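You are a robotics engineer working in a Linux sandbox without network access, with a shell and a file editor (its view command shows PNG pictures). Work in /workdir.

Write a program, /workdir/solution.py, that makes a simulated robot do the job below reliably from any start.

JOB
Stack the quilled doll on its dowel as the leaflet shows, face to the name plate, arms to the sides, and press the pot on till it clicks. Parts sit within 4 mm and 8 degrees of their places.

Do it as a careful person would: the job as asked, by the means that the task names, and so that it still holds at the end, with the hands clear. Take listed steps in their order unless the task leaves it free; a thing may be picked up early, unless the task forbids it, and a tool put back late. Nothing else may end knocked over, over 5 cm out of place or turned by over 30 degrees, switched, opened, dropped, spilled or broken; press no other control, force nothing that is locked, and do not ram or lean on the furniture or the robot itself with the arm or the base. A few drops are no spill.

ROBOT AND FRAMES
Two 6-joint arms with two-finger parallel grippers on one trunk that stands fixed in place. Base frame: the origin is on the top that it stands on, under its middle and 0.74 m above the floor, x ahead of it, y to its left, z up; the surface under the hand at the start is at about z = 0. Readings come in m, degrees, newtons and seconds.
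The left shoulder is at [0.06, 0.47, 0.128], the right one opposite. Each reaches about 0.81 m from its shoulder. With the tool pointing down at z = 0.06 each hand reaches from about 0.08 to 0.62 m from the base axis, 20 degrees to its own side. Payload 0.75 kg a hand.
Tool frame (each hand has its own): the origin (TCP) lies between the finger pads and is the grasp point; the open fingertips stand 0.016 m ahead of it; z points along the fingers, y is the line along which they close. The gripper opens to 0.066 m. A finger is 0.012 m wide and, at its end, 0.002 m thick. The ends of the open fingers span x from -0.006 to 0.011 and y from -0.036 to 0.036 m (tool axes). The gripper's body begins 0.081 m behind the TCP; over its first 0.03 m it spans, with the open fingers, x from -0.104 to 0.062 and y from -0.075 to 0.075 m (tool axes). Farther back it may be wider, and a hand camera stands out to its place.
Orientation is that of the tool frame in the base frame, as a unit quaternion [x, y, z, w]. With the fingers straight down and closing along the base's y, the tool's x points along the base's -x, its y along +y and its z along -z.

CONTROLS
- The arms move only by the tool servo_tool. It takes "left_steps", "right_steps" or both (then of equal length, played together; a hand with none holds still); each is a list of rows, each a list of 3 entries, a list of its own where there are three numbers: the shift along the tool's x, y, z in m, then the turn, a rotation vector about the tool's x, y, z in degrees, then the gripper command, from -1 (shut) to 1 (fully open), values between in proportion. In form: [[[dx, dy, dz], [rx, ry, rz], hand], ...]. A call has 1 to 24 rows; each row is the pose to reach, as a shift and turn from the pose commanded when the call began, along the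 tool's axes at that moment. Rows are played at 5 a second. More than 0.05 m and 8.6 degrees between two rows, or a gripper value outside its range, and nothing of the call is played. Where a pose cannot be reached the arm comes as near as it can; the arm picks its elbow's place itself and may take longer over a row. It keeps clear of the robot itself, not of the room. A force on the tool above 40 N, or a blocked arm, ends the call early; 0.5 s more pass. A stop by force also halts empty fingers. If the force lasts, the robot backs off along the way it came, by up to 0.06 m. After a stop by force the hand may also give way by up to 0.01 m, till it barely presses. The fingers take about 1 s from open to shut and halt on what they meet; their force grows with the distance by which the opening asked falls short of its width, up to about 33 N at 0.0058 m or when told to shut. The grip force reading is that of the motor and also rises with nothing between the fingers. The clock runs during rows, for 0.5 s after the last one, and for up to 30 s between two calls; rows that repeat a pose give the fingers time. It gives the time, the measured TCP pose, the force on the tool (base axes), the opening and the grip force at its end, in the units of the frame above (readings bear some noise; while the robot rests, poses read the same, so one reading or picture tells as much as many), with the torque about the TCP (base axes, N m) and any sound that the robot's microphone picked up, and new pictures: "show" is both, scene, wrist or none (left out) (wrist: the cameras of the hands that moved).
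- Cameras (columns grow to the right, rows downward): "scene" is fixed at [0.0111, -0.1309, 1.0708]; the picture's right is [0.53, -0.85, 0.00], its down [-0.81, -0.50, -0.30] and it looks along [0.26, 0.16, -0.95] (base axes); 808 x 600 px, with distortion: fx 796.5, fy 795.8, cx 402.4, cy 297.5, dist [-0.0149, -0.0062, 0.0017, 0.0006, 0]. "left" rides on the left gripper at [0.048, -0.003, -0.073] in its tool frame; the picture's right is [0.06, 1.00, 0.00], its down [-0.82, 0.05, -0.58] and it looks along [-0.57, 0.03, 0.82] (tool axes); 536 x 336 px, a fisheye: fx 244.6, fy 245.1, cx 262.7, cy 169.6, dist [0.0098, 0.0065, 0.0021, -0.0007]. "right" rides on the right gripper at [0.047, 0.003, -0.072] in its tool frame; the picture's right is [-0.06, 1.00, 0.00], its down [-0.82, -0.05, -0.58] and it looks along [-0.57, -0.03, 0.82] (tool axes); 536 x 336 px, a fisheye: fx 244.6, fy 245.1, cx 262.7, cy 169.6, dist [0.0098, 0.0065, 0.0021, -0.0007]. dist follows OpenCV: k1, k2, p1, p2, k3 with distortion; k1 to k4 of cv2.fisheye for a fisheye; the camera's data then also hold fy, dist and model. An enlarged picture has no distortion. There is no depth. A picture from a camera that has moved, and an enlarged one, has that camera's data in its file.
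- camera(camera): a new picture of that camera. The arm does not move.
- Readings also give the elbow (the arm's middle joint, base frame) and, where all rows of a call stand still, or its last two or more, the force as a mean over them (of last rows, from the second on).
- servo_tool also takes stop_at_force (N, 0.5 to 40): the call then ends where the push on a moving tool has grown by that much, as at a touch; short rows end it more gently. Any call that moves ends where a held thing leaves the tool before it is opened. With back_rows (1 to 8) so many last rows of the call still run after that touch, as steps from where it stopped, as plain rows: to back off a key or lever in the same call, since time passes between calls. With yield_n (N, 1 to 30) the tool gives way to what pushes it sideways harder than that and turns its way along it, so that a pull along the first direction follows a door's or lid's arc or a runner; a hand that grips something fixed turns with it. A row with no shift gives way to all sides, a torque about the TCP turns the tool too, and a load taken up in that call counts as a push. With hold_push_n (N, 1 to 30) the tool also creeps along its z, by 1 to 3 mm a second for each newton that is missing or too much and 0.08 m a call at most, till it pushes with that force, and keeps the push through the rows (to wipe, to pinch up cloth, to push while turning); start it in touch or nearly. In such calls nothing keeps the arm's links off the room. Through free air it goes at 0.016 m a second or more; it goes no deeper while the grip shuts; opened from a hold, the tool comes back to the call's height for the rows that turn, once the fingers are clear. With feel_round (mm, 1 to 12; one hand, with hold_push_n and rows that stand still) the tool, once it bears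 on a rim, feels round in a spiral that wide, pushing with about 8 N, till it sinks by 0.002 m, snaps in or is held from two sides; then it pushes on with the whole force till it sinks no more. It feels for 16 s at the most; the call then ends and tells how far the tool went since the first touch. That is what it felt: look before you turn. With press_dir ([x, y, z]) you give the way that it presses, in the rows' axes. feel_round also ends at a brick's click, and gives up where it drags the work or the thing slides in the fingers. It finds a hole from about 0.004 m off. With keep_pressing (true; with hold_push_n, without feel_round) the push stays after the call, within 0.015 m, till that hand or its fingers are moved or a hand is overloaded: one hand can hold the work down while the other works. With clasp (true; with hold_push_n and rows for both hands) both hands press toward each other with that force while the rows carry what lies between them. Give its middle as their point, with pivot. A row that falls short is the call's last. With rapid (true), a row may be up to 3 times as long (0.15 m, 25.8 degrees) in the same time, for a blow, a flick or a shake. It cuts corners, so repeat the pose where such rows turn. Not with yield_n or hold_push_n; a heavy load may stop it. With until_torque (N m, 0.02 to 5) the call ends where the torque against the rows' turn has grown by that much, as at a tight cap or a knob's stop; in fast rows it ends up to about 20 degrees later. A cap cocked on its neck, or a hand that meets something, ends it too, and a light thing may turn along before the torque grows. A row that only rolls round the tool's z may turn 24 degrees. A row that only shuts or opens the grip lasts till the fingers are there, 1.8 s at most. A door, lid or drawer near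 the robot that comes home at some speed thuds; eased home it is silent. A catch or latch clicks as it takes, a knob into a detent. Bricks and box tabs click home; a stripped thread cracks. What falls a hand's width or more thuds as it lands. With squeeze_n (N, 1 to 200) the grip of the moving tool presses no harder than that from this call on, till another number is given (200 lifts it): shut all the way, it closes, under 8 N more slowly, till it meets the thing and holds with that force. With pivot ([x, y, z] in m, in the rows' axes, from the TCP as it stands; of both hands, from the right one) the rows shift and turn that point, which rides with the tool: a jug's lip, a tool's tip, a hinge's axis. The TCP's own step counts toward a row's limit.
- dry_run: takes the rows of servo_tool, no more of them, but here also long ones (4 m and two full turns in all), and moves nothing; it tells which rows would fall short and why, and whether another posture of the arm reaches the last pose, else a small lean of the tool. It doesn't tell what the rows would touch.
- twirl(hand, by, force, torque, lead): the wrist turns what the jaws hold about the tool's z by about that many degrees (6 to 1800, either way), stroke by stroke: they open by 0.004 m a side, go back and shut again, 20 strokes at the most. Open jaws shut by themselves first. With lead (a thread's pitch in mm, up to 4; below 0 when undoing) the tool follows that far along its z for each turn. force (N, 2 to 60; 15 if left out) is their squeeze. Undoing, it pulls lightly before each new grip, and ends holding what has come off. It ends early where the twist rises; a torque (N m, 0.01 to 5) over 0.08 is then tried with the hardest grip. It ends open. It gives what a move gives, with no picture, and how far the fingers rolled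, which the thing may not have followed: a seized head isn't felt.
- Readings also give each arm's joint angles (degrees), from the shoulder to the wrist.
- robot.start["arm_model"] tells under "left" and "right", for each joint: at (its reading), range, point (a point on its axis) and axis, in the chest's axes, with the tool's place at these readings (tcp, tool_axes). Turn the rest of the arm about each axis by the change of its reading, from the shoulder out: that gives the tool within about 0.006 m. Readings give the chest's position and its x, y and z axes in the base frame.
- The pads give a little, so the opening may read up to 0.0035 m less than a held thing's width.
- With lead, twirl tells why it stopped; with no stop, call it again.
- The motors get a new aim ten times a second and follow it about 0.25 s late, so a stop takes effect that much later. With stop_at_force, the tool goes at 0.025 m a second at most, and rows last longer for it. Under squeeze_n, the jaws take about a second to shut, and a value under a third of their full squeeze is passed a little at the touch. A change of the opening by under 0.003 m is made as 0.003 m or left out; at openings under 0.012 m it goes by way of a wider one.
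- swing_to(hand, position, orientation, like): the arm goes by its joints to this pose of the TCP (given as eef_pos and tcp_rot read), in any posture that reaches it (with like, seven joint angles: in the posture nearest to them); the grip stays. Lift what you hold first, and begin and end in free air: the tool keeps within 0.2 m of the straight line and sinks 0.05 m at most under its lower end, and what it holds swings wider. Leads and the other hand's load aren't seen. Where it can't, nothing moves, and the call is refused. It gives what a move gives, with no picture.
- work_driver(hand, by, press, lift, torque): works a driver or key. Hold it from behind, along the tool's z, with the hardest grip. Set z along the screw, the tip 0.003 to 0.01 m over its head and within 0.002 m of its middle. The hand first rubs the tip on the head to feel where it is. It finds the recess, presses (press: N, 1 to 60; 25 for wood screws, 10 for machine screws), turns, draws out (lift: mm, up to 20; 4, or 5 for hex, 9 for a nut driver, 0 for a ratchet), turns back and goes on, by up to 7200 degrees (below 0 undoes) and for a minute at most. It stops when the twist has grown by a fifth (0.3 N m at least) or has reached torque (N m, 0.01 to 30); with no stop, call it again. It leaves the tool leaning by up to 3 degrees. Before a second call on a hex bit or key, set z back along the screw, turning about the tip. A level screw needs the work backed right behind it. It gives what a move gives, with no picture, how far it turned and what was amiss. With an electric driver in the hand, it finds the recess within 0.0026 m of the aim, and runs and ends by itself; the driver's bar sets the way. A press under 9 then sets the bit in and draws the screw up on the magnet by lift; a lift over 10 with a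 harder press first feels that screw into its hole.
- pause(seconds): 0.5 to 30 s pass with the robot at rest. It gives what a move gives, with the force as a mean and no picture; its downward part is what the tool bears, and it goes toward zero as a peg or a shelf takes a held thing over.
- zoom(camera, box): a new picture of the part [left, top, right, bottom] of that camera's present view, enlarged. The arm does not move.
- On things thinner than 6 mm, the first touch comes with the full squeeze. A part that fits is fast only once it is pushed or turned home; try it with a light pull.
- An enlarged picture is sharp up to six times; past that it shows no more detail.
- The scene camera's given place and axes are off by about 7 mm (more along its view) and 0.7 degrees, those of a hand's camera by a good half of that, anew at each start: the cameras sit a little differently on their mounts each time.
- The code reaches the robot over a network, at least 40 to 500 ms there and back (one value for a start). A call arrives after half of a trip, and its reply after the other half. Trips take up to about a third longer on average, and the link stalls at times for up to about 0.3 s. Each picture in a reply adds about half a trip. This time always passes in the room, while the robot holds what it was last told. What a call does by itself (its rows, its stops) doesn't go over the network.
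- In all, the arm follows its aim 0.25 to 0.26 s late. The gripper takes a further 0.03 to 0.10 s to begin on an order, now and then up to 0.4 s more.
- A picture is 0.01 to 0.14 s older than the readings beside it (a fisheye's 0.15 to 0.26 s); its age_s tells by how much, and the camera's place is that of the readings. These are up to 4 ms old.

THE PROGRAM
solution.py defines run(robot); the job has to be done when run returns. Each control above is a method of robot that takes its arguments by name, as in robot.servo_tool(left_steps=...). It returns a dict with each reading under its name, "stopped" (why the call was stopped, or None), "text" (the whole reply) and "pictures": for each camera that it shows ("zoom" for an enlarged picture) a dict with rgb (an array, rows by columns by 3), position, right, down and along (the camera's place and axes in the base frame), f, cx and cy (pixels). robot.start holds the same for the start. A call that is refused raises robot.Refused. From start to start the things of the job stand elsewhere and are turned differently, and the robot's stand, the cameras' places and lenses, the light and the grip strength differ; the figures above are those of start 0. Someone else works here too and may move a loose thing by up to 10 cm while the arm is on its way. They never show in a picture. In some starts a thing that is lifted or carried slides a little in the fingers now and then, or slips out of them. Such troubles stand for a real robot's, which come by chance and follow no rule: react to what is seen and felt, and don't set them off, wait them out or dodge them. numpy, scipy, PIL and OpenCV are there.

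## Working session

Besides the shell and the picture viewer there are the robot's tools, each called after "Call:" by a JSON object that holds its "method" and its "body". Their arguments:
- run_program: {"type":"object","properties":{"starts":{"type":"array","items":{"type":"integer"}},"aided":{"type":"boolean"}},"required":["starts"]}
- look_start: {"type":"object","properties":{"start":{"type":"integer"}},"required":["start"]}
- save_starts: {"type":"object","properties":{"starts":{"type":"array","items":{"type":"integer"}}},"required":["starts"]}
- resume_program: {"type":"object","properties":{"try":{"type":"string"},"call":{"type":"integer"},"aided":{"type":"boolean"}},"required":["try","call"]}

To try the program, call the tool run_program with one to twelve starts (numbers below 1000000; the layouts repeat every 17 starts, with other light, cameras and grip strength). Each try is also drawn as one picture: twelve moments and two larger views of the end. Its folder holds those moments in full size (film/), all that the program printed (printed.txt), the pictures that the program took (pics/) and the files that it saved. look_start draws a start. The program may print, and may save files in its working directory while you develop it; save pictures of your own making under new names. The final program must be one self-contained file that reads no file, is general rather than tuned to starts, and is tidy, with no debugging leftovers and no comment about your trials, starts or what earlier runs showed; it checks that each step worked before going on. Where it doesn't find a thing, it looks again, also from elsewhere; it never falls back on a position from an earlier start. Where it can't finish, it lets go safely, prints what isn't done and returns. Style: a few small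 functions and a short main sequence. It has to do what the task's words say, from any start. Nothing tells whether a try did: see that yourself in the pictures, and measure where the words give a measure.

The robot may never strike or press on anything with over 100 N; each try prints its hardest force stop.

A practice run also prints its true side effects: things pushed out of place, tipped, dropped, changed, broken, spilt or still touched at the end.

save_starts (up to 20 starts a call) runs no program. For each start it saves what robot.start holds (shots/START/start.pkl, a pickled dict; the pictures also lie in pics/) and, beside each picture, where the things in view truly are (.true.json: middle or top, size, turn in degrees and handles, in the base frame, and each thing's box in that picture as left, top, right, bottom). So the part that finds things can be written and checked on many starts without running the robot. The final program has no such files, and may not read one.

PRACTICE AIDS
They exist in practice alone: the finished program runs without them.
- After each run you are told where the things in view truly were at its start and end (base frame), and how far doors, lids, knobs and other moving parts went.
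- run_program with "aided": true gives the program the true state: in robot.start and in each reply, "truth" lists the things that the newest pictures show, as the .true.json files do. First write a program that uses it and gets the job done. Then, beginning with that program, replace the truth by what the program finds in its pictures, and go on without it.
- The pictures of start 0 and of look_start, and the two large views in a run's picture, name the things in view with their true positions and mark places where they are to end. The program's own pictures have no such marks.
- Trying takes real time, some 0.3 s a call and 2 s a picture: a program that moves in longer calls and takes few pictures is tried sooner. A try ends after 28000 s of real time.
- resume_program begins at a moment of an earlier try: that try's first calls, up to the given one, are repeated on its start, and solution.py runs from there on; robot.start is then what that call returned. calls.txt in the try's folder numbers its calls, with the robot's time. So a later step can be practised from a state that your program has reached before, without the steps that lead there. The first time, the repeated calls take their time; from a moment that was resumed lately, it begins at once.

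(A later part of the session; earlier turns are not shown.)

```bash
cd /workdir && cat src/b_models.py src/c_vision.py
```

```text
# ---------------------------------------------------------------- shapes of the things

class Lathe:
    """A turned solid; its outside and its bore are given by (radius, height) pairs in mm."""

    def __init__(self, profile, colour, bore=None, frame=np.eye(4)):
        self.outer, self.colour, self.frame = np.array(profile) * MM, colour, frame
        self.inner = np.array(bore or [(0, profile[0][1]), (0, profile[-1][1])]) * MM
        self.corners = np.vstack([self.outer, self.inner[::-1]])
        self.sides = np.roll(self.corners, -1, 0) - self.corners
        self.normals = unit(self.sides[:, ::-1] * [1, -1])

    @staticmethod
    def swept(rz, angle):
        return np.stack([rz[:, 0] * np.cos(angle), rz[:, 0] * np.sin(angle), rz[:, 1]], -1)

    def contains(self, points):
        x, y, z = transform(inverse(self.frame), points).T
        outer = np.interp(z, self.outer[:, 1], self.outer[:, 0], left=0, right=0)
        inner = np.interp(z, self.inner[:, 1], self.inner[:, 0])
        return (np.hypot(x, y) < outer - 0.02 * MM) & (np.hypot(x, y) > inner + 0.02 * MM)

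    def rims(self, eye):
        """Points and tangents of the circles that show as edges."""
        angle = np.linspace(0, 2 * np.pi, int(20 + 2500 * self.outer[:, 0].max()), endpoint=False)
        outward = eye[0] * np.cos(angle) + eye[1] * np.sin(angle)
        facing = (self.normals[:, :1] * (outward - self.corners[:, :1])
                  + self.normals[:, 1:] * (eye[2] - self.corners[:, 1:])) > 0
        sharp = (self.normals * np.roll(self.normals, 1, 0)).sum(1) < 0.77
        shows = (facing != np.roll(facing, 1, 0)) | (facing & sharp[:, None])
        i, k = np.nonzero(shows & (self.corners[:, :1] > 0))
        return self.swept(self.corners[i], angle[k]), np.c_[-np.sin(angle[k]), np.cos(angle[k]), 0 * k]

    def flanks(self, eye):
        """Points and tangents of the straight lines where the surface curves out of sight."""
        i, rz = self.along_sides(len(self.outer) - 1, 1.2 * MM)
        normal = self.normals[i]
        cosine = (rz[:, 0] - normal[:, 1] * (eye[2] - rz[:, 1]) / normal[:, 0]) / (np.hypot(*eye[:2]) + 1e-9)
        seen = np.repeat(np.nonzero(abs(cosine) < 1)[0], 2)
        angle = np.arctan2(eye[1], eye[0]) + np.arccos(cosine[seen]) * (-1) ** np.arange(len(seen))
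        return self.swept(rz[seen], angle), self.swept(unit(self.sides[i[seen]]), angle)

    def along_sides(self, count, spacing):
        steps = np.ceil(np.linalg.norm(self.sides[:count], axis=1) / spacing).astype(int)
        i = np.repeat(np.arange(count), steps)
        share = np.concatenate([(np.arange(n) + 0.5) / n for n in steps])
        return i, self.corners[i] + self.sides[i] * share[:, None]

    def outline(self, eye):
        eye = transform(inverse(self.frame), eye)[0]
        points, tangents = map(np.vstack, zip(self.rims(eye), self.flanks(eye)))
        return transform(self.frame, points), rotate(self.frame, tangents)

    def line(self, angles, heights):
        """Points and tangents of a line on the outside."""
        points = self.swept(np.c_[np.interp(heights, self.outer[:, 1], self.outer[:, 0]), heights], angles)
        return points, unit(np.gradient(points, axis=0))

    def surface(self, spacing):
        """Evenly spread points and normals of the outside."""
        i, rz = self.along_sides(len(self.corners), spacing / 8)
        outside = (i <= len(self.outer)) | (i == len(self.corners) - 1)
        area = np.cumsum(2 * np.pi * rz[:, 0] * spacing / 8 * outside)
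        k = np.searchsorted(area, np.arange(spacing ** 2 / 2, area[-1], spacing ** 2))
        angle = np.arange(len(k)) * np.pi * (3 - 5 ** 0.5)
        return (transform(self.frame, self.swept(rz[k], angle)),
                rotate(self.frame, self.swept(self.normals[i[k]], angle)))


class Part:
    """A part of the doll: z runs up its hole, x to its front, the origin is where it is gripped.

    `period` is the turn after which it looks the same (0 if round); `two_sided` parts have no top;
    `markings` are lines painted on the first lathe, each as angles in degrees and heights in mm.
    """

    def __init__(self, name, lathes, period=0, two_sided=False, markings=()):
        self.name, self.lathes, self.period, self.two_sided = name, lathes, period, two_sided
        self.colour, body = lathes[0].colour, lathes[0].outer
        self.radius, self.below, self.above = body[:, 0].max(), -body[0, 1], body[-1, 1]
        self.markings = [lathes[0].line(np.radians(angles), heights * MM) for angles, heights in markings]
        self.spacing = MM + self.radius / 12
        surfaces = [lathe.surface(self.spacing) for lathe in lathes]
        points, normals = map(np.vstack, zip(*surfaces))
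        paint = np.repeat([lathe.colour for lathe in lathes], [len(s[0]) for s in surfaces])
        bare = ~self.contains(points + 0.1 * MM * normals)
        self.points, self.normals, self.paint = points[bare], normals[bare], paint[bare]
        self.extent = np.linalg.norm(points, axis=1).max()
        self.screened = np.array([self.hides(self.points, way) & (self.normals @ way > 0.2) for way in DIRECTIONS])

    def contains(self, points):
        return np.any([lathe.contains(points) for lathe in self.lathes], axis=0)

    def hides(self, points, toward_eye):
        rays = points + np.geomspace(0.3 * MM, 40 * MM, 22)[:, None, None] * toward_eye
        return self.contains(rays.reshape(-1, 3)).reshape(len(rays), -1).any(0)

    def outline(self, eye):
        """Points and tangents of the edges that are seen from `eye`."""
        points, tangents = map(np.vstack, zip(*(lathe.outline(eye) for lathe in self.lathes), *self.markings))
        seen = ~self.hides(points, unit(eye - points))
        return points[seen], tangents[seen]


def bored(profile, colour):
    low, high = profile[0][1], profile[-1][1]
    return Lathe(profile, colour, [(4.2, low), (3.5, low + 0.8), (3.5, high - 0.8), (4.2, high)])


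def coil(name, colour, diameter, height=10):
    return Part(name, [bored([(diameter / 2, -height / 2), (diameter / 2, height / 2)], colour)], two_sided=True)


def pair_of_arms():
    across = turn("x", 90)
    forearm = [(1, -2.6), (2.3, -1.6), (2.8, 0), (2.8, 23), (3.7, 25), (3.4, 28), (2, 30.3), (0.01, 31)]
    return Part("pair of arms", [
        bored([(13.5, -4.5), (13.5, 4.5)], "blue"),
        Lathe([(4.3, -24), (4.3, 24)], "blue", frame=across),
        Lathe([(2.8, -39), (2.8, 39)], "skin", frame=across),
        *(Lathe(forearm, "skin", frame=turn("z", side) @ shift([0, 40 * MM, 0]) @ turn("x", -2)) for side in (0, 180))
    ], period=180)


def doll_head():
    half = [(14, 2), (13.2, 5.8), (11.2, 9.6), (8, 13)]
    skull = bored([(r, -z) for r, z in half[::-1]] + half, "hair")
    bun = Lathe([(6.1, 12.5), (7.2, 15.6), (4.4, 20.4)], "hair", frame=raised(turn("y", -90), -0.6 * MM))
    around = np.linspace(0, 2 * np.pi, 14, endpoint=False)
    features = [(side + 12.5 * np.cos(around), z + high * np.sin(around))
                for side, z, high in ((-25.5, 0.5, 2.1), (25.5, 0.5, 2.1), (0, -7.2, 1))]
    sides, heights = np.array([(75, -13), (77.5, -9), (74, -4), (60, 2), (42, 5.8), (30, 7.2), (15, 8.25), (0, 8.55)]).T
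    z = 8.55 - 21 * np.linspace(-1, 1, 61) ** 2
    hairline = np.interp(z, heights, sides) * np.sign(np.arange(-30, 31)), z
    head = Part("head", [skull, bun], period=360, markings=[hairline, *features])
    x, y, z = head.points.T / MM
    head.paint[(abs(z) > 12.9) | (abs(np.degrees(np.arctan2(y, x))) < np.interp(z, heights, sides))] = "skin"
    return head


def water_pot():
    outside = [(9, -12.5), (13.5, -8.5), (15.5, -3.8), (15.5, 4.3), (12.3, 9.5), (7.3, 12.5), (7.3, 14.5), (10.5, 18.5)]
    inside = [(4, -12.5), (3.2, -11.7), (3.2, 0), (0, 0), (0, 8.8), (6, 8.8), (6, 15.3), (9, 18.5)]
    pot = Part("pot", [Lathe(outside, "clay", inside)], markings=[(np.arange(0, 360, 4), np.full(90, -3.6))])
    pot.paint[abs(pot.points[:, 2] + 1.6 * MM) < 2 * MM] = "pale"
    return pot


BODICE = Part("bodice", [bored([(11.5, -15), (13.5, -2), (13.5, 5)], "blue")])
ARMS, HEAD, POT = pair_of_arms(), doll_head(), water_pot()
LEAFLET_ORDER = [
    coil("red skirt coil", "red", 56), coil("yellow skirt coil", "yellow", 51),
    coil("teal skirt coil", "teal", 46), coil("orange skirt coil", "orange", 41),
    coil("purple skirt coil", "purple", 36), coil("pink skirt coil", "pink", 31),
    coil("belt", "green", 22), BODICE, ARMS, coil("necklace", "gold", 17, 9), HEAD,
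    coil("head pad", "white", 23, 9), POT]

BASE_HALF, BASE_TOP, DOWEL_TOP = 48 * MM, 22 * MM, 179 * MM
DOLL_FOOT = 24 * MM


def seat_height(part):
    """Height of the part's origin in the finished doll."""
    under = LEAFLET_ORDER[:LEAFLET_ORDER.index(part)]
    return DOLL_FOOT + sum(p.below + p.above for p in under) + part.below


class Stand:
    """The stand, with the dowel bare from a given height up; x points to the name plate."""

    def __init__(self, bare_from):
        top = DOWEL_TOP / MM
        self.dowel = Part("dowel", [Lathe([(3, max(bare_from / MM, 120)), (3, top - 3), (1.4, top)], "wood")])

    def outline(self, eye):
        """The dowel's edges and, on each side, whichever edge of the base stands out farthest."""
        edges = [self.dowel.outline(eye)]
        ledges = np.array([(BASE_HALF - 0.2 * MM, BASE_TOP - 0.8 * MM), (50 * MM, 7.5 * MM), (50 * MM, 0.5 * MM)])
        for side in turn("z", [0, 90, 180, 270]):
            x, z = max(ledges, key=lambda ledge: (ledge[0] - eye @ side[:3, 0]) / (eye[2] - ledge[1]))
            points = transform(side, grid([x], np.linspace(-0.9 * x, 0.9 * x, 30), [z]))
            edges.append((points, np.tile(side[:3, 1], (len(points), 1))))
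        return tuple(map(np.vstack, zip(*edges)))


# ---------------------------------------------------------------- vision

TABLE_RGB = np.array([0.56, 0.62, 0.59])  # pictures are balanced so that the table has this colour
COLOURS = {  # hue, its tolerance, least and most saturation
    "red": (1, 8, 0.42, 1), "yellow": (58, 15, 0.4, 1), "teal": (165, 14, 0.34, 1),
    "orange": (29, 11, 0.56, 1), "purple": (271, 20, 0.24, 1), "pink": (324, 22, 0.14, 0.6),
    "green": (103, 18, 0.32, 1), "blue": (215, 14, 0.34, 1), "gold": (48, 11, 0.34, 1),
    "clay": (15, 7, 0.54, 1), "skin": (26, 12, 0.3, 1), "cork": (33, 7, 0.36, 0.58),
    "wood": (12, 16, 0.1, 0.53), "brass": (50, 12, 0.33, 1), "pale": (0, 360, -1, 0.5)}
CONVINCING = {HEAD: 1.15, ARMS: 1.25, BODICE: 1.48}
FINGER = np.array([(-3.6, 0, 16), (6.2, 0, 16), (-3.6, 2, 16), (6.2, 2, 16),
                   (-21, 3, -40), (29, 3, -40), (29, 28, -40), (29, 60, -50), (-35, 5, -75), (-35, 60, -75)]) * MM


def colour_map(rgb, colour, size=None):
    """How surely, from 0 to 1, each pixel has that colour; `size` is the thing's width in pixels."""
    hue, saturation, value = cv2.split(cv2.cvtColor(rgb, cv2.COLOR_RGB2HSV))
    if colour in COLOURS:
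        middle, tolerance, least, most = COLOURS[colour]
        margins = [(tolerance - abs(wrap(hue - middle))) / 3, (saturation - least) / 0.06,
                   (most + 0.03 - saturation) / 0.06, (value - 0.14) / 0.04]
    elif colour == "hair":
        margins = [(0.52 - value / surroundings(value, size, 75)) / 0.1, (0.4 - saturation) / 0.1]
    elif colour == "dark":
        margins = [(0.7 - value / surroundings(value, size)) / 0.3]
    else:
        margins = [(value / surroundings(value, size) - 1.15) / 0.1, (0.16 - saturation) / 0.06,
                   (rgb[..., 0] / (rgb[..., 1] + 1e-6) - 0.93) / 0.02]
    return np.clip(0.5 + np.min(margins, axis=0), 0, 1).astype(np.float32)


def surroundings(value, size, percentile=50):
    """Brightness around each pixel."""
    small = cv2.resize(value, None, fx=6 / size, fy=6 / size, interpolation=cv2.INTER_AREA)
    return cv2.resize(percentile_filter(small, percentile, 13), value.shape[::-1]) + 0.001


def sample(image, uv, outside=np.nan):
    u, v = np.float32(uv[..., 0]), np.float32(uv[..., 1])
    return cv2.remap(image, u, v, cv2.INTER_LINEAR, borderMode=cv2.BORDER_CONSTANT, borderValue=(outside,) * 4)


def camera_pose(picture):
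    T = shift(picture["position"])
    T[:3, :3] = np.column_stack([picture["right"], picture["down"], picture["along"]])
    return shift(origin(T)) @ spin(rotvec_of(T))


def table_colour(pixels):
    """The colour of the table, given pixels in which it is the commonest pale thing."""
    pixels = pixels.reshape(-1, 3).astype(float)
    pale = pixels[pixels.max(1) < 1.35 * pixels.min(1)]
    return np.median(pale[pale[:, 1] > 0.6 * np.percentile(pale[:, 1], 70)], axis=0)


class View:
    """An undistorted picture with its camera's pose."""

    def __init__(self, picture, pose, gain):
        self.picture, self.gain, self.pose, self.eye = picture, gain.copy(), pose, origin(pose)
        self.f, self.centre = picture["f"], np.array([picture["cx"], picture["cy"]])
        self.clear = np.ones(picture["rgb"].shape[:2], np.float32)

    def balanced(self):
        return cv2.GaussianBlur(np.float32(self.picture["rgb"] * self.gain), (0, 0), 0.8)

    @cached_property
    def shades(self):
        return np.sqrt(self.balanced())

    @cached_property
    def rgb(self):
        red, green, blue = cv2.split(self.balanced())
        burnt_out = red > 250 * self.gain[0]
        return cv2.merge([np.where(burnt_out, np.maximum(red + (red - blue) / 8, green), red), green, blue])

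    def project(self, points):
        local = (points - self.eye) @ self.pose[:3, :3]
        return self.centre + self.f * local[..., :2] / np.maximum(local[..., 2:], MM)

    def own_rays(self, uv):
        return unit(np.insert((uv - self.centre) / self.f, 2, 1, axis=-1))

    def rays(self, uv):
        return rotate(self.pose, self.own_rays(uv))

    def on_level(self, uv, height):
        """The points at this height that show in these pixels."""
        rays = self.rays(uv)
        return self.eye + rays * (height - self.eye[2]) / np.minimum(rays[..., 2:], -0.01)

    def pixels_per_metre(self, point):
        return self.f / max((point - self.eye) @ self.pose[:3, 2], 0.02)

    def hide(self, points):
        """Disregard what lies behind the hull of these points."""
        ahead = points[(points - self.eye) @ self.pose[:3, 2] > 5 * MM]
        if len(ahead):
            hull = cv2.convexHull(np.int32(self.project(ahead)))
            cv2.fillConvexPoly(self.clear, hull, 0)
            cv2.polylines(self.clear, [hull], True, 0, int(3 + self.f / 100))

    def colours_at(self, points):
        """What the view shows at these points; not a number where it does not show them."""
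        return sample(np.where(self.clear[..., None] > 0, self.rgb, np.float32(np.nan)), self.project(points))


def edge_offsets(view, uv, normals, reach):
    """How far along each normal the likeliest edge lies; its contrast; whether it is in sight."""
    steps = np.arange(-reach - 2, reach + 3.0)
    line = uv[:, None] + normals[:, None] * steps[:, None]
    shades = sample(view.shades, line, 0)
    slope = np.linalg.norm(shades[:, 2:] - shades[:, :-2], axis=2)
    before, here, after = slope[:, :-2], slope[:, 1:-1], slope[:, 2:]
    clear = sample(view.clear, line, 0) > 0.99
    peaks = here * (here >= before) * (here >= after) * clear[:, :-4] * clear[:, 4:]
    best = np.arange(len(uv)), np.argmax(peaks * np.exp(-(steps[2:-2] / reach) ** 2), axis=1)
    finer = 0.5 * (before - after)[best] / np.minimum((before - 2 * here + after)[best], -1e-9)
    return best[1] - reach + np.clip(finer, -1, 1), peaks[best], clear[:, reach + 2]


def fit_edges(view, shape, pose, reaches, expected=None, firmness=(1, 1, 1, 3, 3, 3)):
    """Move a pose till the shape's outline lies on the picture's edges: (pose, how well each point fits).

    `firmness` ties it to the expected pose, in pixels for each metre and radian of departure.
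    """
    expected, tie = pose if expected is None else expected, np.square(firmness, dtype=float)
    for reach in reaches:
        points, tangents = shape.outline(origin(inverse(pose) @ view.pose))
        points = transform(pose, points)
        uv = view.project(points)
        normals = unit(view.project(points + 1e-5 * rotate(pose, tangents)) - uv)[:, ::-1] * [1, -1]
        offset, contrast, seen = edge_offsets(view, uv, normals, reach)
        slopes = np.stack([((view.project(points + 1e-6 * e) - uv) * normals).sum(1) for e in np.eye(3)], 1) / 1e-6
        J = np.c_[slopes, np.cross(points - origin(pose), slopes)]
        back = np.r_[origin(expected) - origin(pose), rotvec_of(expected @ inverse(pose))]
        step = np.zeros(6)
        for spread in np.linspace(reach, 0.3 * reach, 4):
            weight = np.minimum(contrast / 0.04, 1) ** 2 * seen / (1 + ((offset - J @ step) / spread) ** 2) ** 2
            step = np.linalg.solve(J.T * weight @ J + np.diag(tie), J.T @ (weight * offset) + tie * back)
        pose = moved_to(spin(step[3:]) @ pose, origin(pose) + step[:3])
    fits = np.minimum(contrast / 0.025, 1) ** 2 * np.exp(-((offset - J @ step) / 1.3) ** 2)
    return pose, np.pad(fits[seen], (0, max(len(seen) // 3 + 1 - seen.sum(), 0)))


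class Patch:
    """The patch of a part's colour nearest to where the part is expected in a view."""

    def __init__(self, view, part, near):
        self.view, self.part, self.distance = view, part, np.linalg.norm(near - view.eye)
        self.noise, size = np.random.default_rng(0), 2 * part.radius * view.pixels_per_metre(near)
        sure = {colour: colour_map(view.rgb, colour, size) for colour in set(part.paint)}
        mask = np.uint8(cv2.GaussianBlur(sure[part.colour] * view.clear, (0, 0), size / 50) > 0.5)
        labels = cv2.connectedComponents(cv2.dilate(mask, np.ones((int(size / 12) + 1,) * 2)))[1] * mask
        patches = [(np.argwhere(labels == i).mean(0)[::-1], area) for i, area in enumerate(np.bincount(labels.ravel()))
                   if i and 0.15 < area / size ** 2 < 2.2] or [(view.project(near), size ** 2)]
        self.centre, self.area = min(patches, key=lambda patch: np.linalg.norm(patch[0] - view.project(near)))
        self.reward = {colour: np.minimum(2 * sure[colour] - 1, 1 if colour == part.colour else 0.1) * view.clear
                       for colour in sure}

    def cover(self, poses):
        """Pixels of the part's surface points in each pose, the area that each covers, and how well it is lit."""
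        points, normals = transform(poses, self.part.points), rotate(poses, self.part.normals)
        sight = self.view.eye - points
        depth = -sight @ self.view.pose[:3, 2]
        area = np.maximum((normals * sight).sum(-1), 0) * (self.part.spacing * self.view.f) ** 2 / depth ** 3
        area *= ~self.part.screened[np.argmax(origin(inverse(poses) @ self.view.pose) @ DIRECTIONS.T, axis=1)]
        return self.view.project(points), area, np.clip(normals[..., 2] + 0.25, 0.25, 1)

    def centred(self, turns, lit_only=False):
        """Poses with these rotations in which the part, or its lit side, lies over the patch."""
        poses = moved_to(turns, self.view.eye + self.distance * self.view.rays(self.centre))
        uv, area, lit = self.cover(poses)
        area = area * (self.part.paint == self.part.colour) * (lit > 0.5 * lit_only) + 1e-9
        middle = (uv * area[..., None]).sum(1) / area.sum(1)[:, None]
        return moved_to(turns, self.view.eye + self.distance * self.view.rays(2 * self.centre - middle))

    def match(self, poses):
        """About 1 for a pose that explains the patch exactly; a wrong colour counts less in the shade."""
        uv, area, lit = self.cover(poses)
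        reward = np.zeros(area.shape)
        for colour in self.reward:
            reward[:, self.part.paint == colour] = sample(self.reward[colour], uv[:, self.part.paint == colour], 0)
        return (np.maximum(reward, -lit) * area).sum(1) / self.area

    def jiggled(self, pose, scale, count):
        moves = rotate(self.view.pose, self.noise.normal(size=(count, 3)) * [0.6 * MM, 0.6 * MM, 4 * MM] * scale)
        return moved_to(spin(self.noise.normal(size=(count, 3)) * 0.1 * scale) @ pose, origin(pose) + moves)

    def polish(self, pose):
        for scale in np.geomspace(1, 0.25, 6):
            tries = self.jiggled(pose, scale, 80)
            best = tries[np.argsort(-self.match(tries))[:8]]
            pose = moved_to(spin(rotvec_of(best @ inverse(pose)).mean(0)) @ pose, origin(best).mean(0))
        return pose


def difference(part, a, b):
    """Degrees between two poses of a part, leaving out the turns that make no difference."""
    between = inverse(a) @ b
    tilt = abs(wrap(tilt_of(between), 180)) if part.two_sided else tilt_of(between)
    return np.maximum(tilt, abs(wrap(yaw_of(between), part.period))) if part.period else tilt


def likeliest_poses(patch, count):
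    """The best of all ways that the part could lie, no two of them alike."""
    poses = patch.centred(spin(Rotation.random(2500 if patch.part.period else 400, 0).as_rotvec()))
    poses, chosen = poses[np.argsort(-patch.match(poses))], []
    while len(chosen) < count:
        chosen.append(poses[0])
        poses = poses[difference(patch.part, poses[0], poses) > 20]
    return chosen


def turned_like(part, pose, other):
    """Of the poses in which the part looks the same, the one nearest to another pose."""
    if part.two_sided and pose[:3, 2] @ other[:3, 2] < 0:
        pose = pose @ turn("x", 180)
    off = yaw_of(inverse(pose) @ other)
    return pose @ turn("z", off - wrap(off, part.period) if part.period else off)


def facing(patch, pose, guess):
    """The head's ball fits however it is turned: find the turn that its face and bun bear out."""
    starts = pose @ turn("x", [[0], [180]]) @ turn("z", range(0, 360, 8))
    poses, fits = zip(*(fit_edges(patch.view, HEAD, start, (6, 3)) for start in np.vstack(starts)))
    poses, evidence = np.array(poses), np.array([(fit - 0.3).sum() for fit in fits])
    surprise = np.minimum(difference(HEAD, guess, poses) / 10, 4) + tilt_of(inverse(guess) @ poses) / 20
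    return poses[np.argmax(evidence + 100 * patch.match(poses) - surprise)]


def ranked_fits(view, part, guess):
    """Poses that the part may have near the guess, best first, each with how well it fits (up to 2)."""
    patch = Patch(view, part, origin(guess))

    def fitted(start, first_reaches=(12, 8)):
        pose, _ = fit_edges(view, part, start, first_reaches, firmness=(1, 1, 1, 60, 60, 60))
        pose, fits = fit_edges(view, part, pose, (5, 4, 3, 3, 2, 2))
        surprise = min(difference(part, guess, pose) / 20 + apart(guess, pose) / 0.02, 1)
        sunk = max(-3 * MM - transform(pose, part.points)[:, 2].min(), 0)
        return fits.mean() + np.clip(patch.match(pose[None])[0], 0.7 - surprise, 0.9) - surprise / 25 - 30 * sunk, pose

    found = [fitted(T) for T in (guess, *patch.centred(guess[None]), *patch.centred(guess[None], lit_only=True))]
    if max(fit for fit, _ in found) < 1.6:
        found += [fitted(patch.polish(T)) for T in likeliest_poses(patch, 5)]
    for _ in range(6):
        found.sort(key=lambda entry: -entry[0])
        if 0.9 < found[0][0] < 1.55:
            found += [fitted(T) for _, pose in found[:4] for T in patch.jiggled(pose, 1.2, 2)]
    found.sort(key=lambda entry: -entry[0])
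    if part is HEAD and found[0][0] > 0.9:
        found.insert(0, fitted(facing(patch, found[0][1], guess), [3]))
    return found


def locate(view, part, guess, enough=2):
    """The pose of a part near the guess, however it is turned; a poorer fit is `enough` if it is as guessed."""
    for fit, pose in ranked_fits(view, part, guess):
        as_guessed = difference(part, guess, pose) < 15 and apart(guess, pose) < 9 * MM
        if fit > CONVINCING.get(part, 1.38) or as_guessed and fit > enough:
            return turned_like(part, pose, guess)
    raise Setback(f"the {part.name} is not in view")
```

```bash
cd /workdir && cat src/a_geom.py src/f_scene.py src/e_calib.py; cat dev/debug.py; cat build.sh resume.sh lg.sh seg.sh
```

```text
"""Stack the quilled doll on its dowel and press the pot on.

The hand cameras first calibrate both arms on the cork boards and map the table. Each part is
then found by fitting its shape to enlarged pictures, gripped, measured again in the fingers,
guided down the dowel and checked on its seat. Poses are 4 x 4 matrices; lengths are in metres.
"""
from contextlib import suppress
from functools import cached_property
from itertools import combinations, cycle

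import cv2
import numpy as np
from scipy.ndimage import percentile_filter
from scipy.optimize import least_squares
from scipy.spatial.distance import cdist
from scipy.spatial.transform import Rotation

MM = 0.001
UP = np.array([0.0, 0.0, 1.0])
DIRECTIONS = Rotation.from_euler("yz", np.c_[np.arccos(np.linspace(-1, 1, 150)), 2.4 * np.arange(150)]).apply(UP)


class Setback(Exception):
    """A step did not work and may be tried again."""


# ---------------------------------------------------------------- geometry

def unit(v):
    return v / np.maximum(np.linalg.norm(v, axis=-1, keepdims=True), 1e-12)


def shift(p):
    """Pure translation(s)."""
    p = np.asarray(p, float)
    T = np.tile(np.eye(4), p.shape[:-1] + (1, 1))
    T[..., :3, 3] = p
    return T


def spin(rotvec):
    """Pure rotation(s) by a rotation vector in radians."""
    T = shift(np.zeros(np.shape(rotvec)))
    R = Rotation.from_rotvec(np.reshape(rotvec, (-1, 3))).as_matrix()
    T[..., :3, :3] = R.reshape(T.shape[:-2] + (3, 3))
    return T


def turn(axis, degrees):
    return spin(np.multiply.outer(np.radians(degrees), np.eye(3)["xyz".index(axis)]))


def inverse(T):
    return np.linalg.inv(T)


def origin(T):
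    return T[..., :3, 3]


def apart(a, b):
    return np.linalg.norm(origin(a) - origin(b), axis=-1)


def raised(T, height):
    return shift(np.multiply.outer(height, UP)) @ T


def moved_to(T, p):
    return shift(p - origin(T)) @ T


def rotate(T, vectors):
    return vectors @ np.swapaxes(T[..., :3, :3], -1, -2)


def transform(T, points):
    return rotate(T, points) + T[..., None, :3, 3]


def rotvec_of(T):
    R = Rotation.from_matrix(T[..., :3, :3].reshape(-1, 3, 3))
    return R.as_rotvec().reshape(T.shape[:-2] + (3,))


def angle_of(T):
    return np.degrees(np.linalg.norm(rotvec_of(T), axis=-1))


def tilt_of(T):
    return np.degrees(np.arccos(np.clip(T[..., 2, 2], -1, 1)))


def yaw_of(T):
    return np.degrees(np.arctan2(-T[..., 0, 1], T[..., 1, 1]))


def wrap(degrees, period=360):
    return (degrees + period / 2) % period - period / 2


def grid(*axes):
    """All combinations of the given values, one to a row."""
    return np.stack(np.meshgrid(*axes, indexing="ij"), -1).reshape(-1, len(axes)).astype(float)


# ---------------------------------------------------------------- the table and what is on it

PIXEL = 1.5 * MM
PLAN = np.stack(np.meshgrid(np.arange(-0.08, 0.75, PIXEL), np.arange(-0.6, 0.56, PIXEL), 12 * MM), -1)[:, :, 0]
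WORK_AREA = (abs(PLAN[..., 1]) < 0.53) & (PLAN[..., 0] > np.where(abs(PLAN[..., 1]) < 0.33, -0.04, 0.06))
NEAR_TABLE = grid(np.arange(0, 0.32, 0.005), np.arange(-0.5, 0.5, 0.005), [0])[None]


def plan_view(views):
    """The table from straight above: the median of what the views show of each spot."""
    greens = [view.colours_at(PLAN[::8, ::8])[..., 1] + 0.001 for view in views]
    usual = np.nanmedian(greens + [np.full_like(greens[0], TABLE_RGB[1])], axis=0)
    strips = []
    for strip in np.array_split(PLAN, 8):
        layers = np.sort([view.colours_at(strip) * np.nanmedian(usual / green) for view, green in zip(views, greens)], axis=0)
        strips.append(np.take_along_axis(layers, np.isfinite(layers).sum(0)[None] // 2, 0)[0])
    return np.vstack([np.where(np.isnan(strip), np.float32(TABLE_RGB), strip) for strip in strips])


def find_shapes(score, shapes, least):
    """Poses, best first, where a map of the table is high inside one of the blocks and low around it."""
    count = int((np.linalg.norm(shapes[0].half[:2]) + shapes[0].rounding) / PIXEL)
    steps, responses, poses = np.arange(-count - 10, count + 11) * PIXEL, [], []
    for shape in shapes:
        gap = shape.distance(grid(steps, steps, [0])).reshape(len(steps), -1).T
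        inside, around = gap <= 0, (gap > 2 * PIXEL) & (gap < 9 * PIXEL)
        responses.append(cv2.filter2D(np.float32(score), -1, inside / inside.sum() - around / around.sum()))
    response = np.max(responses, axis=0)
    while response.max() > least and len(poses) < 3:
        u, v = cv2.minMaxLoc(response)[3]
        poses.append(shift(PLAN[v, u] * [1, 1, 0]) @ shapes[np.argmax([r[v, u] for r in responses])].pose)
        cv2.circle(response, (u, v), int(1.3 * count) + 3, 0, -1)
    return poses


class Block:
    """A box that stands on its pose's origin, widened all round by `rounding`."""

    def __init__(self, pose, size, rounding=0.0):
        self.pose, self.half, self.rounding = pose, np.array(size) / 2, rounding

    def distance(self, points):
        x, y, z = np.moveaxis(abs(transform(inverse(self.pose), points) - self.half * UP) - self.half, -1, 0)
        beside = np.hypot(np.maximum(x, 0), np.maximum(y, 0)) - self.rounding
        return np.hypot(np.maximum(beside, 0), np.maximum(z, 0))


def post(place, height, radius):
    return Block(shift([*place[:2], 0]), (0, 0, height), radius)


def rectangles(length, width, yaws):
    return [Block(turn("z", yaw), (length, width, 0)) for yaw in yaws]


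def hand_block(pose):
    return Block(pose @ shift(-0.25 * UP), (0.1, 0.05, 0.27), 0.06)


def blocks_of(part, pose):
    return [Block(pose @ lathe.frame @ shift(lathe.outer[0, 1] * UP), (0, 0, np.ptp(lathe.outer[:, 1])),
                  lathe.outer[:, 0].max() + 2 * MM) for lathe in part.lathes]


class Scene:
    """Where the stand, the leaflet, the boards and the parts are."""

    def __init__(self, arms):
        self.arms, self.stacked, self.loose = arms, [], {}
        self.leaflet, self.boards, self.stand = None, [], turn("z", 180)
        self.sides = cycle((turn("z", [180, 120, 240, 60, 300]) @ turn("y", 30))[:, :3, 2])  # to look from

    def map(self, views):
        plan = plan_view(views)
        paper = np.clip(5 * (plan.min(2) - 0.55), 0, 1) * (plan[..., 0] > 0.94 * plan[..., 1])
        ahead = cv2.dilate(paper, np.ones((1, 12)), anchor=(11, 0))
        feet = find_shapes(paper - np.roll(ahead, 10, 1), rectangles(0.015, 0.42, range(-24, 25, 2)), 0.15)
        if not feet or not self.map_stand(plan):
            raise Setback("the stand or the leaflet cannot be found")
        self.leaflet = feet[0] @ shift([-0.008, 0, 0])
        self.boards = find_shapes(colour_map(plan, "cork"), rectangles(0.21, 0.19, range(0, 180, 3)), 0.4)
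        plan = self.plan_without_leaflet(views)
        self.loose = {part: self.spots(plan, part) for part in LEAFLET_ORDER[len(self.stacked):]}

    def map_stand(self, plan):
        stands = find_shapes(colour_map(plan, "wood"), rectangles(0.096, 0.096, range(0, 90, 3)), 0.3)
        if stands:
            self.stand = stands[0] @ turn("z", 90 * round(yaw_of(inverse(stands[0]) @ self.stand) / 90))
        return bool(stands)

    def plan_without_leaflet(self, views):
        sheet = grid([0], np.linspace(-0.215, 0.215, 20), np.linspace(0, 0.31, 20))
        for view in views:
            view.hide(np.vstack(transform(self.leaflet @ turn("y", [29, 34]), sheet)))
        return plan_view(views)

    def spots(self, plan, part):
        """Likely places of a part in a plan view, away from the robot, the stand and the leaflet."""
        x, y, _ = np.moveaxis(transform(inverse(self.leaflet), PLAN), -1, 0)
        free = ((x < 0) | (abs(y) > 0.215) & (x < 0.2)) & WORK_AREA
        for block in self.robot_blocks() + [Block(self.stand, (0.09, 0.09, 1))]:
            free &= block.distance(PLAN) > 12 * MM
        score = colour_map(plan, "dark" if part is HEAD else part.colour, 2 * part.radius / PIXEL) * free
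        return [self.rested(part, pose) for pose in find_shapes(score, [post((0, 0), 0, part.radius)], 0.2)]

    def rested(self, part, pose):
        """A measured pose, put right in height if the part lies on the table or on a board."""
        points = transform(pose, part.points)
        feet = (points if tilt_of(pose) > 4 else origin(pose)[None]) * [1, 1, 0]
        on_board = np.any([block.distance(feet) == 0 for block in self.board_blocks(-4 * MM)], axis=0)
        gap = (points[:, 2] - BOARD_TOP * on_board).min()
        return raised(pose, -gap) if gap < 3 * MM else pose

    def seat(self, part):
        return raised(self.stand, seat_height(part))

    def at_dowel(self, pose, within=8 * MM):
        return np.linalg.norm((origin(pose) - origin(self.stand))[:2]) < within

    def clearance(self, pose):
        """How far a hand or part must rise to be clear of the things around it."""
        return max(0.04, (DOWEL_TOP + 0.03 - origin(pose)[2]) * self.at_dowel(pose, 0.045))

    def board_blocks(self, margin):
        return [Block(board, (0.21 + 2 * margin, 0.19 + 2 * margin, BOARD_TOP)) for board in self.boards]

    def robot_blocks(self):
        return ([post((0, 0), 0.12, 0.06), post((0, 0), 1.2, 0.035)]
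                + [post(arm.shoulder, height, radius) for arm in self.arms for height, radius in ((0.08, 0.115), (0.2, 0.07))])

    def other(self, arm):
        return next(other for other in self.arms if other is not arm)

    def obstacles(self, arm, but=None):
        """Everything, save one part, that an arm could run into while the other arm is at home."""
        blocks = self.robot_blocks() + self.board_blocks(MM)
        blocks += [Block(shift(-UP), (9, 9, 1)), Block(shift([0, -1.09, 0]), (9, 1, 1)), hand_block(self.other(arm).home),
                   Block(self.stand, (0.102, 0.102, BASE_TOP)), post(origin(self.stand), DOWEL_TOP, 3 * MM),
                   Block(self.leaflet @ turn("y", 28) @ shift([0.09, 0, 0]), (0.18, 0.425, 0.31)),
                   Block(self.leaflet @ shift([0.72, 0, 0]), (1, 9, 1)), Block(self.leaflet @ shift([0.58, 0, 0.33]), (1, 9, 1))]
        for part in self.stacked:
            blocks += blocks_of(part, self.seat(part))
        for part, poses in self.loose.items():
            if poses and part not in (but, arm.part):
                blocks += blocks_of(part, poses[0]) + blocks_of(part, raised(poses[0], 3 * MM))[:1]
        return blocks


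# ---------------------------------------------------------------- calibration

BOARD_TOP = 8 * MM
TIP_CORNERS = np.array([(6.2 * MM, -OPEN / 2, 16 * MM), (6.2 * MM, OPEN / 2, 16 * MM)])


def fingertip_rays(arm, views):
    """Lines of sight to the corners of the open fingertips, which stay dark in every view."""
    light = np.percentile([view.picture["rgb"][..., 1] for view in views], 80, axis=0)
    dark = cv2.resize(light, None, fx=4, fy=4) < 0.62 * np.percentile(light, 65)
    dark = cv2.morphologyEx(np.uint8(dark), cv2.MORPH_OPEN, np.ones((3, 3)))
    borders = cv2.findContours(dark, cv2.RETR_EXTERNAL, cv2.CHAIN_APPROX_NONE)[0]
    rays = views[0].own_rays((np.vstack([b for b in borders if cv2.contourArea(b) > dark.size / 80])[:, 0] - 1.5) / 4)
    x, y, z = rotate(arm.stated_mount, rays).T
    return rays[[np.argmax((x - 0.5 * abs(y)) / z - 9 * (y * side < 0)) for side in (-1, 1)]]


def cork_mask(view):
    cork = np.uint8(colour_map(cv2.blur(view.rgb, (5, 5)), "cork") > 0.3)
    return cv2.erode(cv2.morphologyEx(cork, cv2.MORPH_OPEN, np.ones((21, 21))), np.ones((7, 7)))


def cork_specks(view):
    """Pixels and descriptions of the specks in the cork."""
    finder = cv2.SIFT_create(1200, contrastThreshold=0.004)
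    specks, looks = finder.detectAndCompute(view.picture["rgb"][..., 0].copy(), cork_mask(view))
    return np.reshape([speck.pt for speck in specks], (-1, 2)) - 0.25, looks


def cork_matches(views):
    """Specks that show in two views: the numbers of the views, and the rays in their cameras."""
    uv, looks = zip(*map(cork_specks, views))
    numbers, rays = [], []
    for a, b in combinations([i for i in range(len(views)) if len(uv[i]) > 20], 2):
        near = cdist(views[a].on_level(uv[a], BOARD_TOP), views[b].on_level(uv[b], BOARD_TOP)) < 0.08
        rivals = cv2.BFMatcher().knnMatch(looks[a], looks[b], 2, mask=np.uint8(near))
        pairs = np.array([(uv[a][m[0].queryIdx], uv[b][m[0].trainIdx])
                          for m in rivals if len(m) == 2 and m[0].distance < 0.8 * m[1].distance])
        if len(pairs) >= 12:
            pairs = pairs[cv2.findHomography(pairs[:, 0], pairs[:, 1], cv2.RANSAC, 1.2)[1].ravel() > 0]
        if len(pairs) >= 12:
            pairs = pairs[::len(pairs) // 30 + 1]
            numbers += [(a, b)] * len(pairs)
            rays.append(np.stack([views[a].own_rays(pairs[:, 0]), views[b].own_rays(pairs[:, 1])], 1))
    if len(rays) < len(views) / 2:
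        raise Setback("too little of the cork boards is in view to calibrate the arms")
    return np.array(numbers), np.vstack(rays)


def calibrate(table_views, finger_views):
    """Set the joint offsets and camera mounts for which all views agree; both are given by arm."""
    arms = list(table_views)
    numbers, rays = cork_matches([view for arm in arms for view in table_views[arm]])
    tips = {arm: fingertip_rays(arm, finger_views[arm]) for arm in arms}
    stated = {arm: np.array([camera_pose(view.picture) for view in table_views[arm]]) for arm in arms}

    def misfit(errors):
        for arm, error in zip(arms, errors.reshape(2, -1)):
            arm.offsets = error[:6] * [1.5, 1.5, 1.5, 3, 3, 3]
            arm.mount = arm.stated_mount @ shift(error[6:9] * [3, 3, 7] * MM) @ spin(0.005 * error[9:12])
            arm.tool = shift(1.5 * MM * error[12:])
        cameras = np.vstack([arm.true_camera(stated[arm]) for arm in arms])[numbers]
        eye, ray = origin(cameras), rotate(cameras, rays[..., None, :])[..., 0, :]
        specks = eye + ray * (BOARD_TOP - eye[..., 2:]) / ray[..., 2:]
        corners = np.ravel([unit(transform(inverse(arm.mount), TIP_CORNERS)) - tips[arm] for arm in arms])
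        return np.r_[np.diff(specks[..., :2], axis=1).ravel() / MM, np.tile(np.r_[corners * 400, errors / 2], 20)]

    rough = least_squares(misfit, np.zeros(30), loss="soft_l1", max_nfev=30).x
    if np.median(abs(misfit(least_squares(misfit, rough, loss="cauchy", max_nfev=15).x))) > 1:
        raise Setback("the pictures of the cork boards do not agree")




import traceback
DBG = {'t0': time.time(), 'TH': {}, 'calls': 0, 'scene': None, 'ims': [], 'fits': []}
def bgr(rgb): return np.clip(np.nan_to_num(rgb)[:, :, ::-1] * 255, 0, 255).astype(np.uint8).copy()
def fmt(T): return '(%.1f %.1f %.1f) t%.1f y%.1f' % (*(origin(T) * 1000), tilt_of(T), yaw_of(T))
def tru(name):
    t = DBG['TH'].get(name); return '' if not t else '%s t%s y%.0f' % (np.round(np.array(t['centre']) * 1000).astype(int), t['tilt'], wrap(t['yaw'] - 90))
def overlay(view, shape, T, tag):
    im = bgr(view.rgb * (0.7 + 0.3 * view.clear[..., None]) + 0.12 * (1 - view.clear[..., None]) * [1, 0, 0])
    if T is not None:
        for u in view.project(transform(T, shape.outline(origin(inverse(T) @ view.pose))[0])): cv2.circle(im, tuple(np.int32(np.clip(u, -999, 9999) * 16)), 16, (0, 255, 0), -1, cv2.LINE_AA, 4)
    cv2.imwrite('o_%04d_%s.jpg' % (DBG['calls'], tag.replace(' ', '_')), im)
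def keepfit(kind, view, *a):
    p = dict(view.picture); p['rgb'] = cv2.imencode('.jpg', p['rgb'][:, :, ::-1], [1, 96, cv2.IMWRITE_JPEG_SAMPLING_FACTOR, cv2.IMWRITE_JPEG_SAMPLING_FACTOR_444])[1]
    with open('fits.pkl', 'ab') as f: pickle.dump((DBG['calls'], kind, p, view.pose, (view.shades ** 2).mean((0, 1), dtype=float) / view.picture['rgb'].mean((0, 1)), cv2.imencode('.png', np.uint8(view.clear))[1], a), f)
def hook(name, after=None, owner=None):
    f = getattr(owner, name) if owner else globals().get(name)
    if f is None: return
    def g(*a, **k):
        try: r = f(*a, **k)
        except Setback as e:
            if not getattr(e, 'told', 0): log(DBG['calls'], '!!', name, e, DBG.pop('fit', '')); e.told = 1
            if name == 'sight_stand': overlay(*DBG['stand'][:3], 'FAIL stand'); keepfit('stand', a[1], len(a[0].stacked), a[0].stand, None)
            if name == 'locate': overlay(a[0], None, None, 'FAIL ' + a[1].name); keepfit('part', a[0], LEAFLET_ORDER.index(a[1]), a[2], None, DBG['TH'].get(TRUE[a[1]]), caller())
            raise
        if after: after(r, *a, **k)
        return r
    setattr(owner, name, g) if owner else globals().__setitem__(name, g)
def caller(): return [f.name for f in traceback.extract_stack() if f.name not in ('g', '_loc', 'sight_part', 'caller')][-1]
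def _loc(r, view, part, guess, *a, **k):
    who = caller(); keepfit('part', view, LEAFLET_ORDER.index(part), guess, r, DBG['TH'].get(TRUE[part]), who)
    overlay(view, part, r, who + ' ' + part.name); log(DBG['calls'], ' ', who, fmt(r), 'share %.2f fit %s' % (fit_edges(view, part, r, (2,))[1].mean(), DBG.pop('fit', '')), tru(TRUE[part]))
def _fit(r, view, shape, pose, *a, **k):
    if isinstance(shape, Stand): DBG['stand'] = (view, shape, *r)
def _stand(r, scene, arm, *a):
    view, shape, T, share = DBG['stand']; overlay(view, shape, T, 'stand'); keepfit('stand', view, len(scene.stacked), T); log(DBG['calls'], '  stand', fmt(scene.stand), 'tilt %.1f share %.2f' % (tilt_of(T), share.mean()), tru('doll stand'))
def _map(r, scene, views):
    DBG['scene'] = scene; cv2.imwrite('o_%04d_plan.jpg' % DBG['calls'], bgr(plan_view(views)))
    log(DBG['calls'], 'map leaflet', fmt(scene.leaflet), 'stand', fmt(scene.stand), {p.colour: [(origin(T)[:2] * 1000).astype(int).tolist() for T in l] for p, l in scene.loose.items()})
def _cal(r, views, *a):
    for arm in views: log('cal', arm.offsets.round(1), (origin(inverse(arm.stated_mount) @ arm.mount) * 1000).round(1), (origin(arm.tool) * 1000).round(1))
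def _plan(r, scene, part, pose, *a):
    g = r[1]; log(DBG['calls'], 'PLAN', part.name, 'pick %.2f' % pick_cost(scene, r[0], part, (pose @ g)[None])[0], r[0].side, 'tilt %.0f' % np.degrees(np.arctan2(g[2, 0], -g[2, 2])), 'heading %.0f' % wrap(yaw_of(g) + 180), r[0].joints_for(pose @ g).round())
    with open('scenes.pkl', 'ab') as f: pickle.dump((LEAFLET_ORDER.index(part), pose, scene.stand, scene.leaflet, scene.boards, {LEAFLET_ORDER.index(p): l for p, l in scene.loose.items()}), f)
def _line(r, arm, pose, *a, **k):
    if VERBOSE: log(DBG['calls'], '     line z%.1f err' % (origin(pose)[2] * 1000), ((origin(arm.pose) - origin(pose)) * 1000).round(1), 'F', arm.reply[arm.side + '_wrist_force'], arm.width)
hook('locate', _loc); hook('fit_edges', _fit); hook('sight_stand', _stand); hook('map', _map, Scene); hook('calibrate', _cal); hook('plan_grip', _plan); hook('line', _line, Arm)
hook('measure_hold', lambda r, arm: log('      hold', (origin(arm.hold) * 1000).round(1), 'axis', np.degrees(np.arcsin(arm.hold[:2, 2])).round(1), 'w', arm.width, arm.reply[arm.side + '_gripper_force']))
hook('ranked_fits', lambda r, *a: DBG.setdefault('fit', []).append(round(float(r[0][0]), 2))); hook('enter_tip', lambda r, *a: r or log('!! MISSED TIP')); hook('is_seated', lambda r, sc, arm, p: log('  SEATED' if r else '!! NOT SEATED', p.name, *[(((origin(T) - origin(sc.seat(p))) * 1000).round(1).tolist(), float(difference(p, sc.seat(p), T).round(1))) for T in sc.loose[p][:1]], 't=%d' % (time.time() - DBG['t0'])))
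for _n in ('find_stand', 'free_hands', 'examine', 'pick_up', 'thread_on', 'find_name_plate', 'travel', 'go_and_face', 'set_down', 'add_part', 'check_seated', 'press_home'): hook(_n)
VERBOSE = True; MAXCALLS = 1300; RESUME = None
def dump_state(scene):
    st = dict(arms=[{k: v for k, v in vars(a).items() if k not in ('robot', 'reply')} for a in scene.arms], n=len(scene.stacked), loose={LEAFLET_ORDER.index(p): l for p, l in scene.loose.items()}, rest={k: getattr(scene, k) for k in ('leaflet', 'boards', 'stand')}, calls=DBG['calls'])
    for a in st['arms']: a['lens'] = {k: v for k, v in a['lens'].items() if k != 'rgb'}
    pickle.dump(st, open('state_%02d.pkl' % len(scene.stacked), 'wb')); log(DBG['calls'], 'STATE', len(scene.stacked))
_add = add_part
def add_part(scene, part): dump_state(scene); _add(scene, part)
def resumed(robot):
    st = pickle.loads(RESUME); arms = [object.__new__(Arm) for _ in 'lr']
    for a, d in zip(arms, st['arms']): vars(a).update(d); a.robot = robot; a.read(robot.start)
    scene = DBG['scene'] = Scene(arms); vars(scene).update(st['rest']); scene.stacked = LEAFLET_ORDER[:st['n']]; scene.loose = {LEAFLET_ORDER[i]: l for i, l in st['loose'].items()}
    DBG['calls'] = st['calls']; build_doll(scene); go_home(scene)
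_run = run
def run(robot):
    class Spy:
        def __getattr__(s, name):
            f = getattr(robot, name)
            if name in ('start', 'Refused'): return f
            def g(**k):
                if DBG['calls'] > MAXCALLS: raise KeyboardInterrupt
                r = f(**k); DBG['calls'] += 1; new = things(r); held = [TRUE[a.part] for a in DBG['scene'].arms if a.part] if DBG['scene'] else []
                for n, x in new.items():
                    o = DBG['TH'].get(n)
                    if o and n not in held and np.linalg.norm(np.subtract(x['centre'], o['centre'])) > 0.0025: log(DBG['calls'], '## MOVED', n, o['centre'], x['centre'], x['tilt'])
                DBG['TH'].update(new)
                extra = [l for l in r['text'].split('\n') if not l.startswith(('left_', 'right_', 'time_s', 'chest', 'head pan', 'stops so far')) and 'joints allow' not in l and name != 'zoom']
                if extra: log(DBG['calls'], '   TEXT', extra)
                return r
            return g
    DBG['TH'].update(things(robot.start)); t = time.time()
    try: (resumed if RESUME else _run)(Spy())
    except (Exception, KeyboardInterrupt): log(traceback.format_exc()[-1500:]); print('EXC')
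    log('real time %.0f cpu %.0f' % (time.time() - t, time.process_time()))
#!/bin/sh
# build.sh [dev]
cd /workdir; if [ "$1" = dev ]; then cat src/*.py dev/logtools.py dev/debug.py > solution.py; else cat src/*.py > solution.py; fi
python -c "exec(open('/workdir/solution.py').read())"
#!/bin/sh
# resume.sh RUN N [extra calls]: dev build that goes on from state N of that run; prints the call number
cd /workdir; ./build.sh dev; python - "$@" <<'PY'
import sys,pickle
b=open('/workdir/runs/%s/state_%02d.pkl'%(sys.argv[1],int(sys.argv[2])),'rb').read(); c=pickle.loads(b)['calls']
open('/workdir/solution.py','a').write('\nRESUME = %r\nMAXCALLS = %d\n'%(b,c+int(sys.argv[3]) if len(sys.argv)>3 else 1500)); print('call',c)
PY
#!/bin/sh
# lg.sh run pattern
grep -E "$2" /workdir/runs/$1/log.txt | cut -c1-${3:-165}
#!/bin/sh
# seg.sh RUN from to [exclude regex] [width]: log lines between two call numbers
awk -v a=$2 -v b=$3 '$1+0>0{c=$1+0} c>=a&&c<=b' /workdir/runs/$1/log.txt | grep -vE "TEXT ..stops so far[^']*'.$" | grep -vE "${4:- line }" | cut -c1-${5:-150}
```

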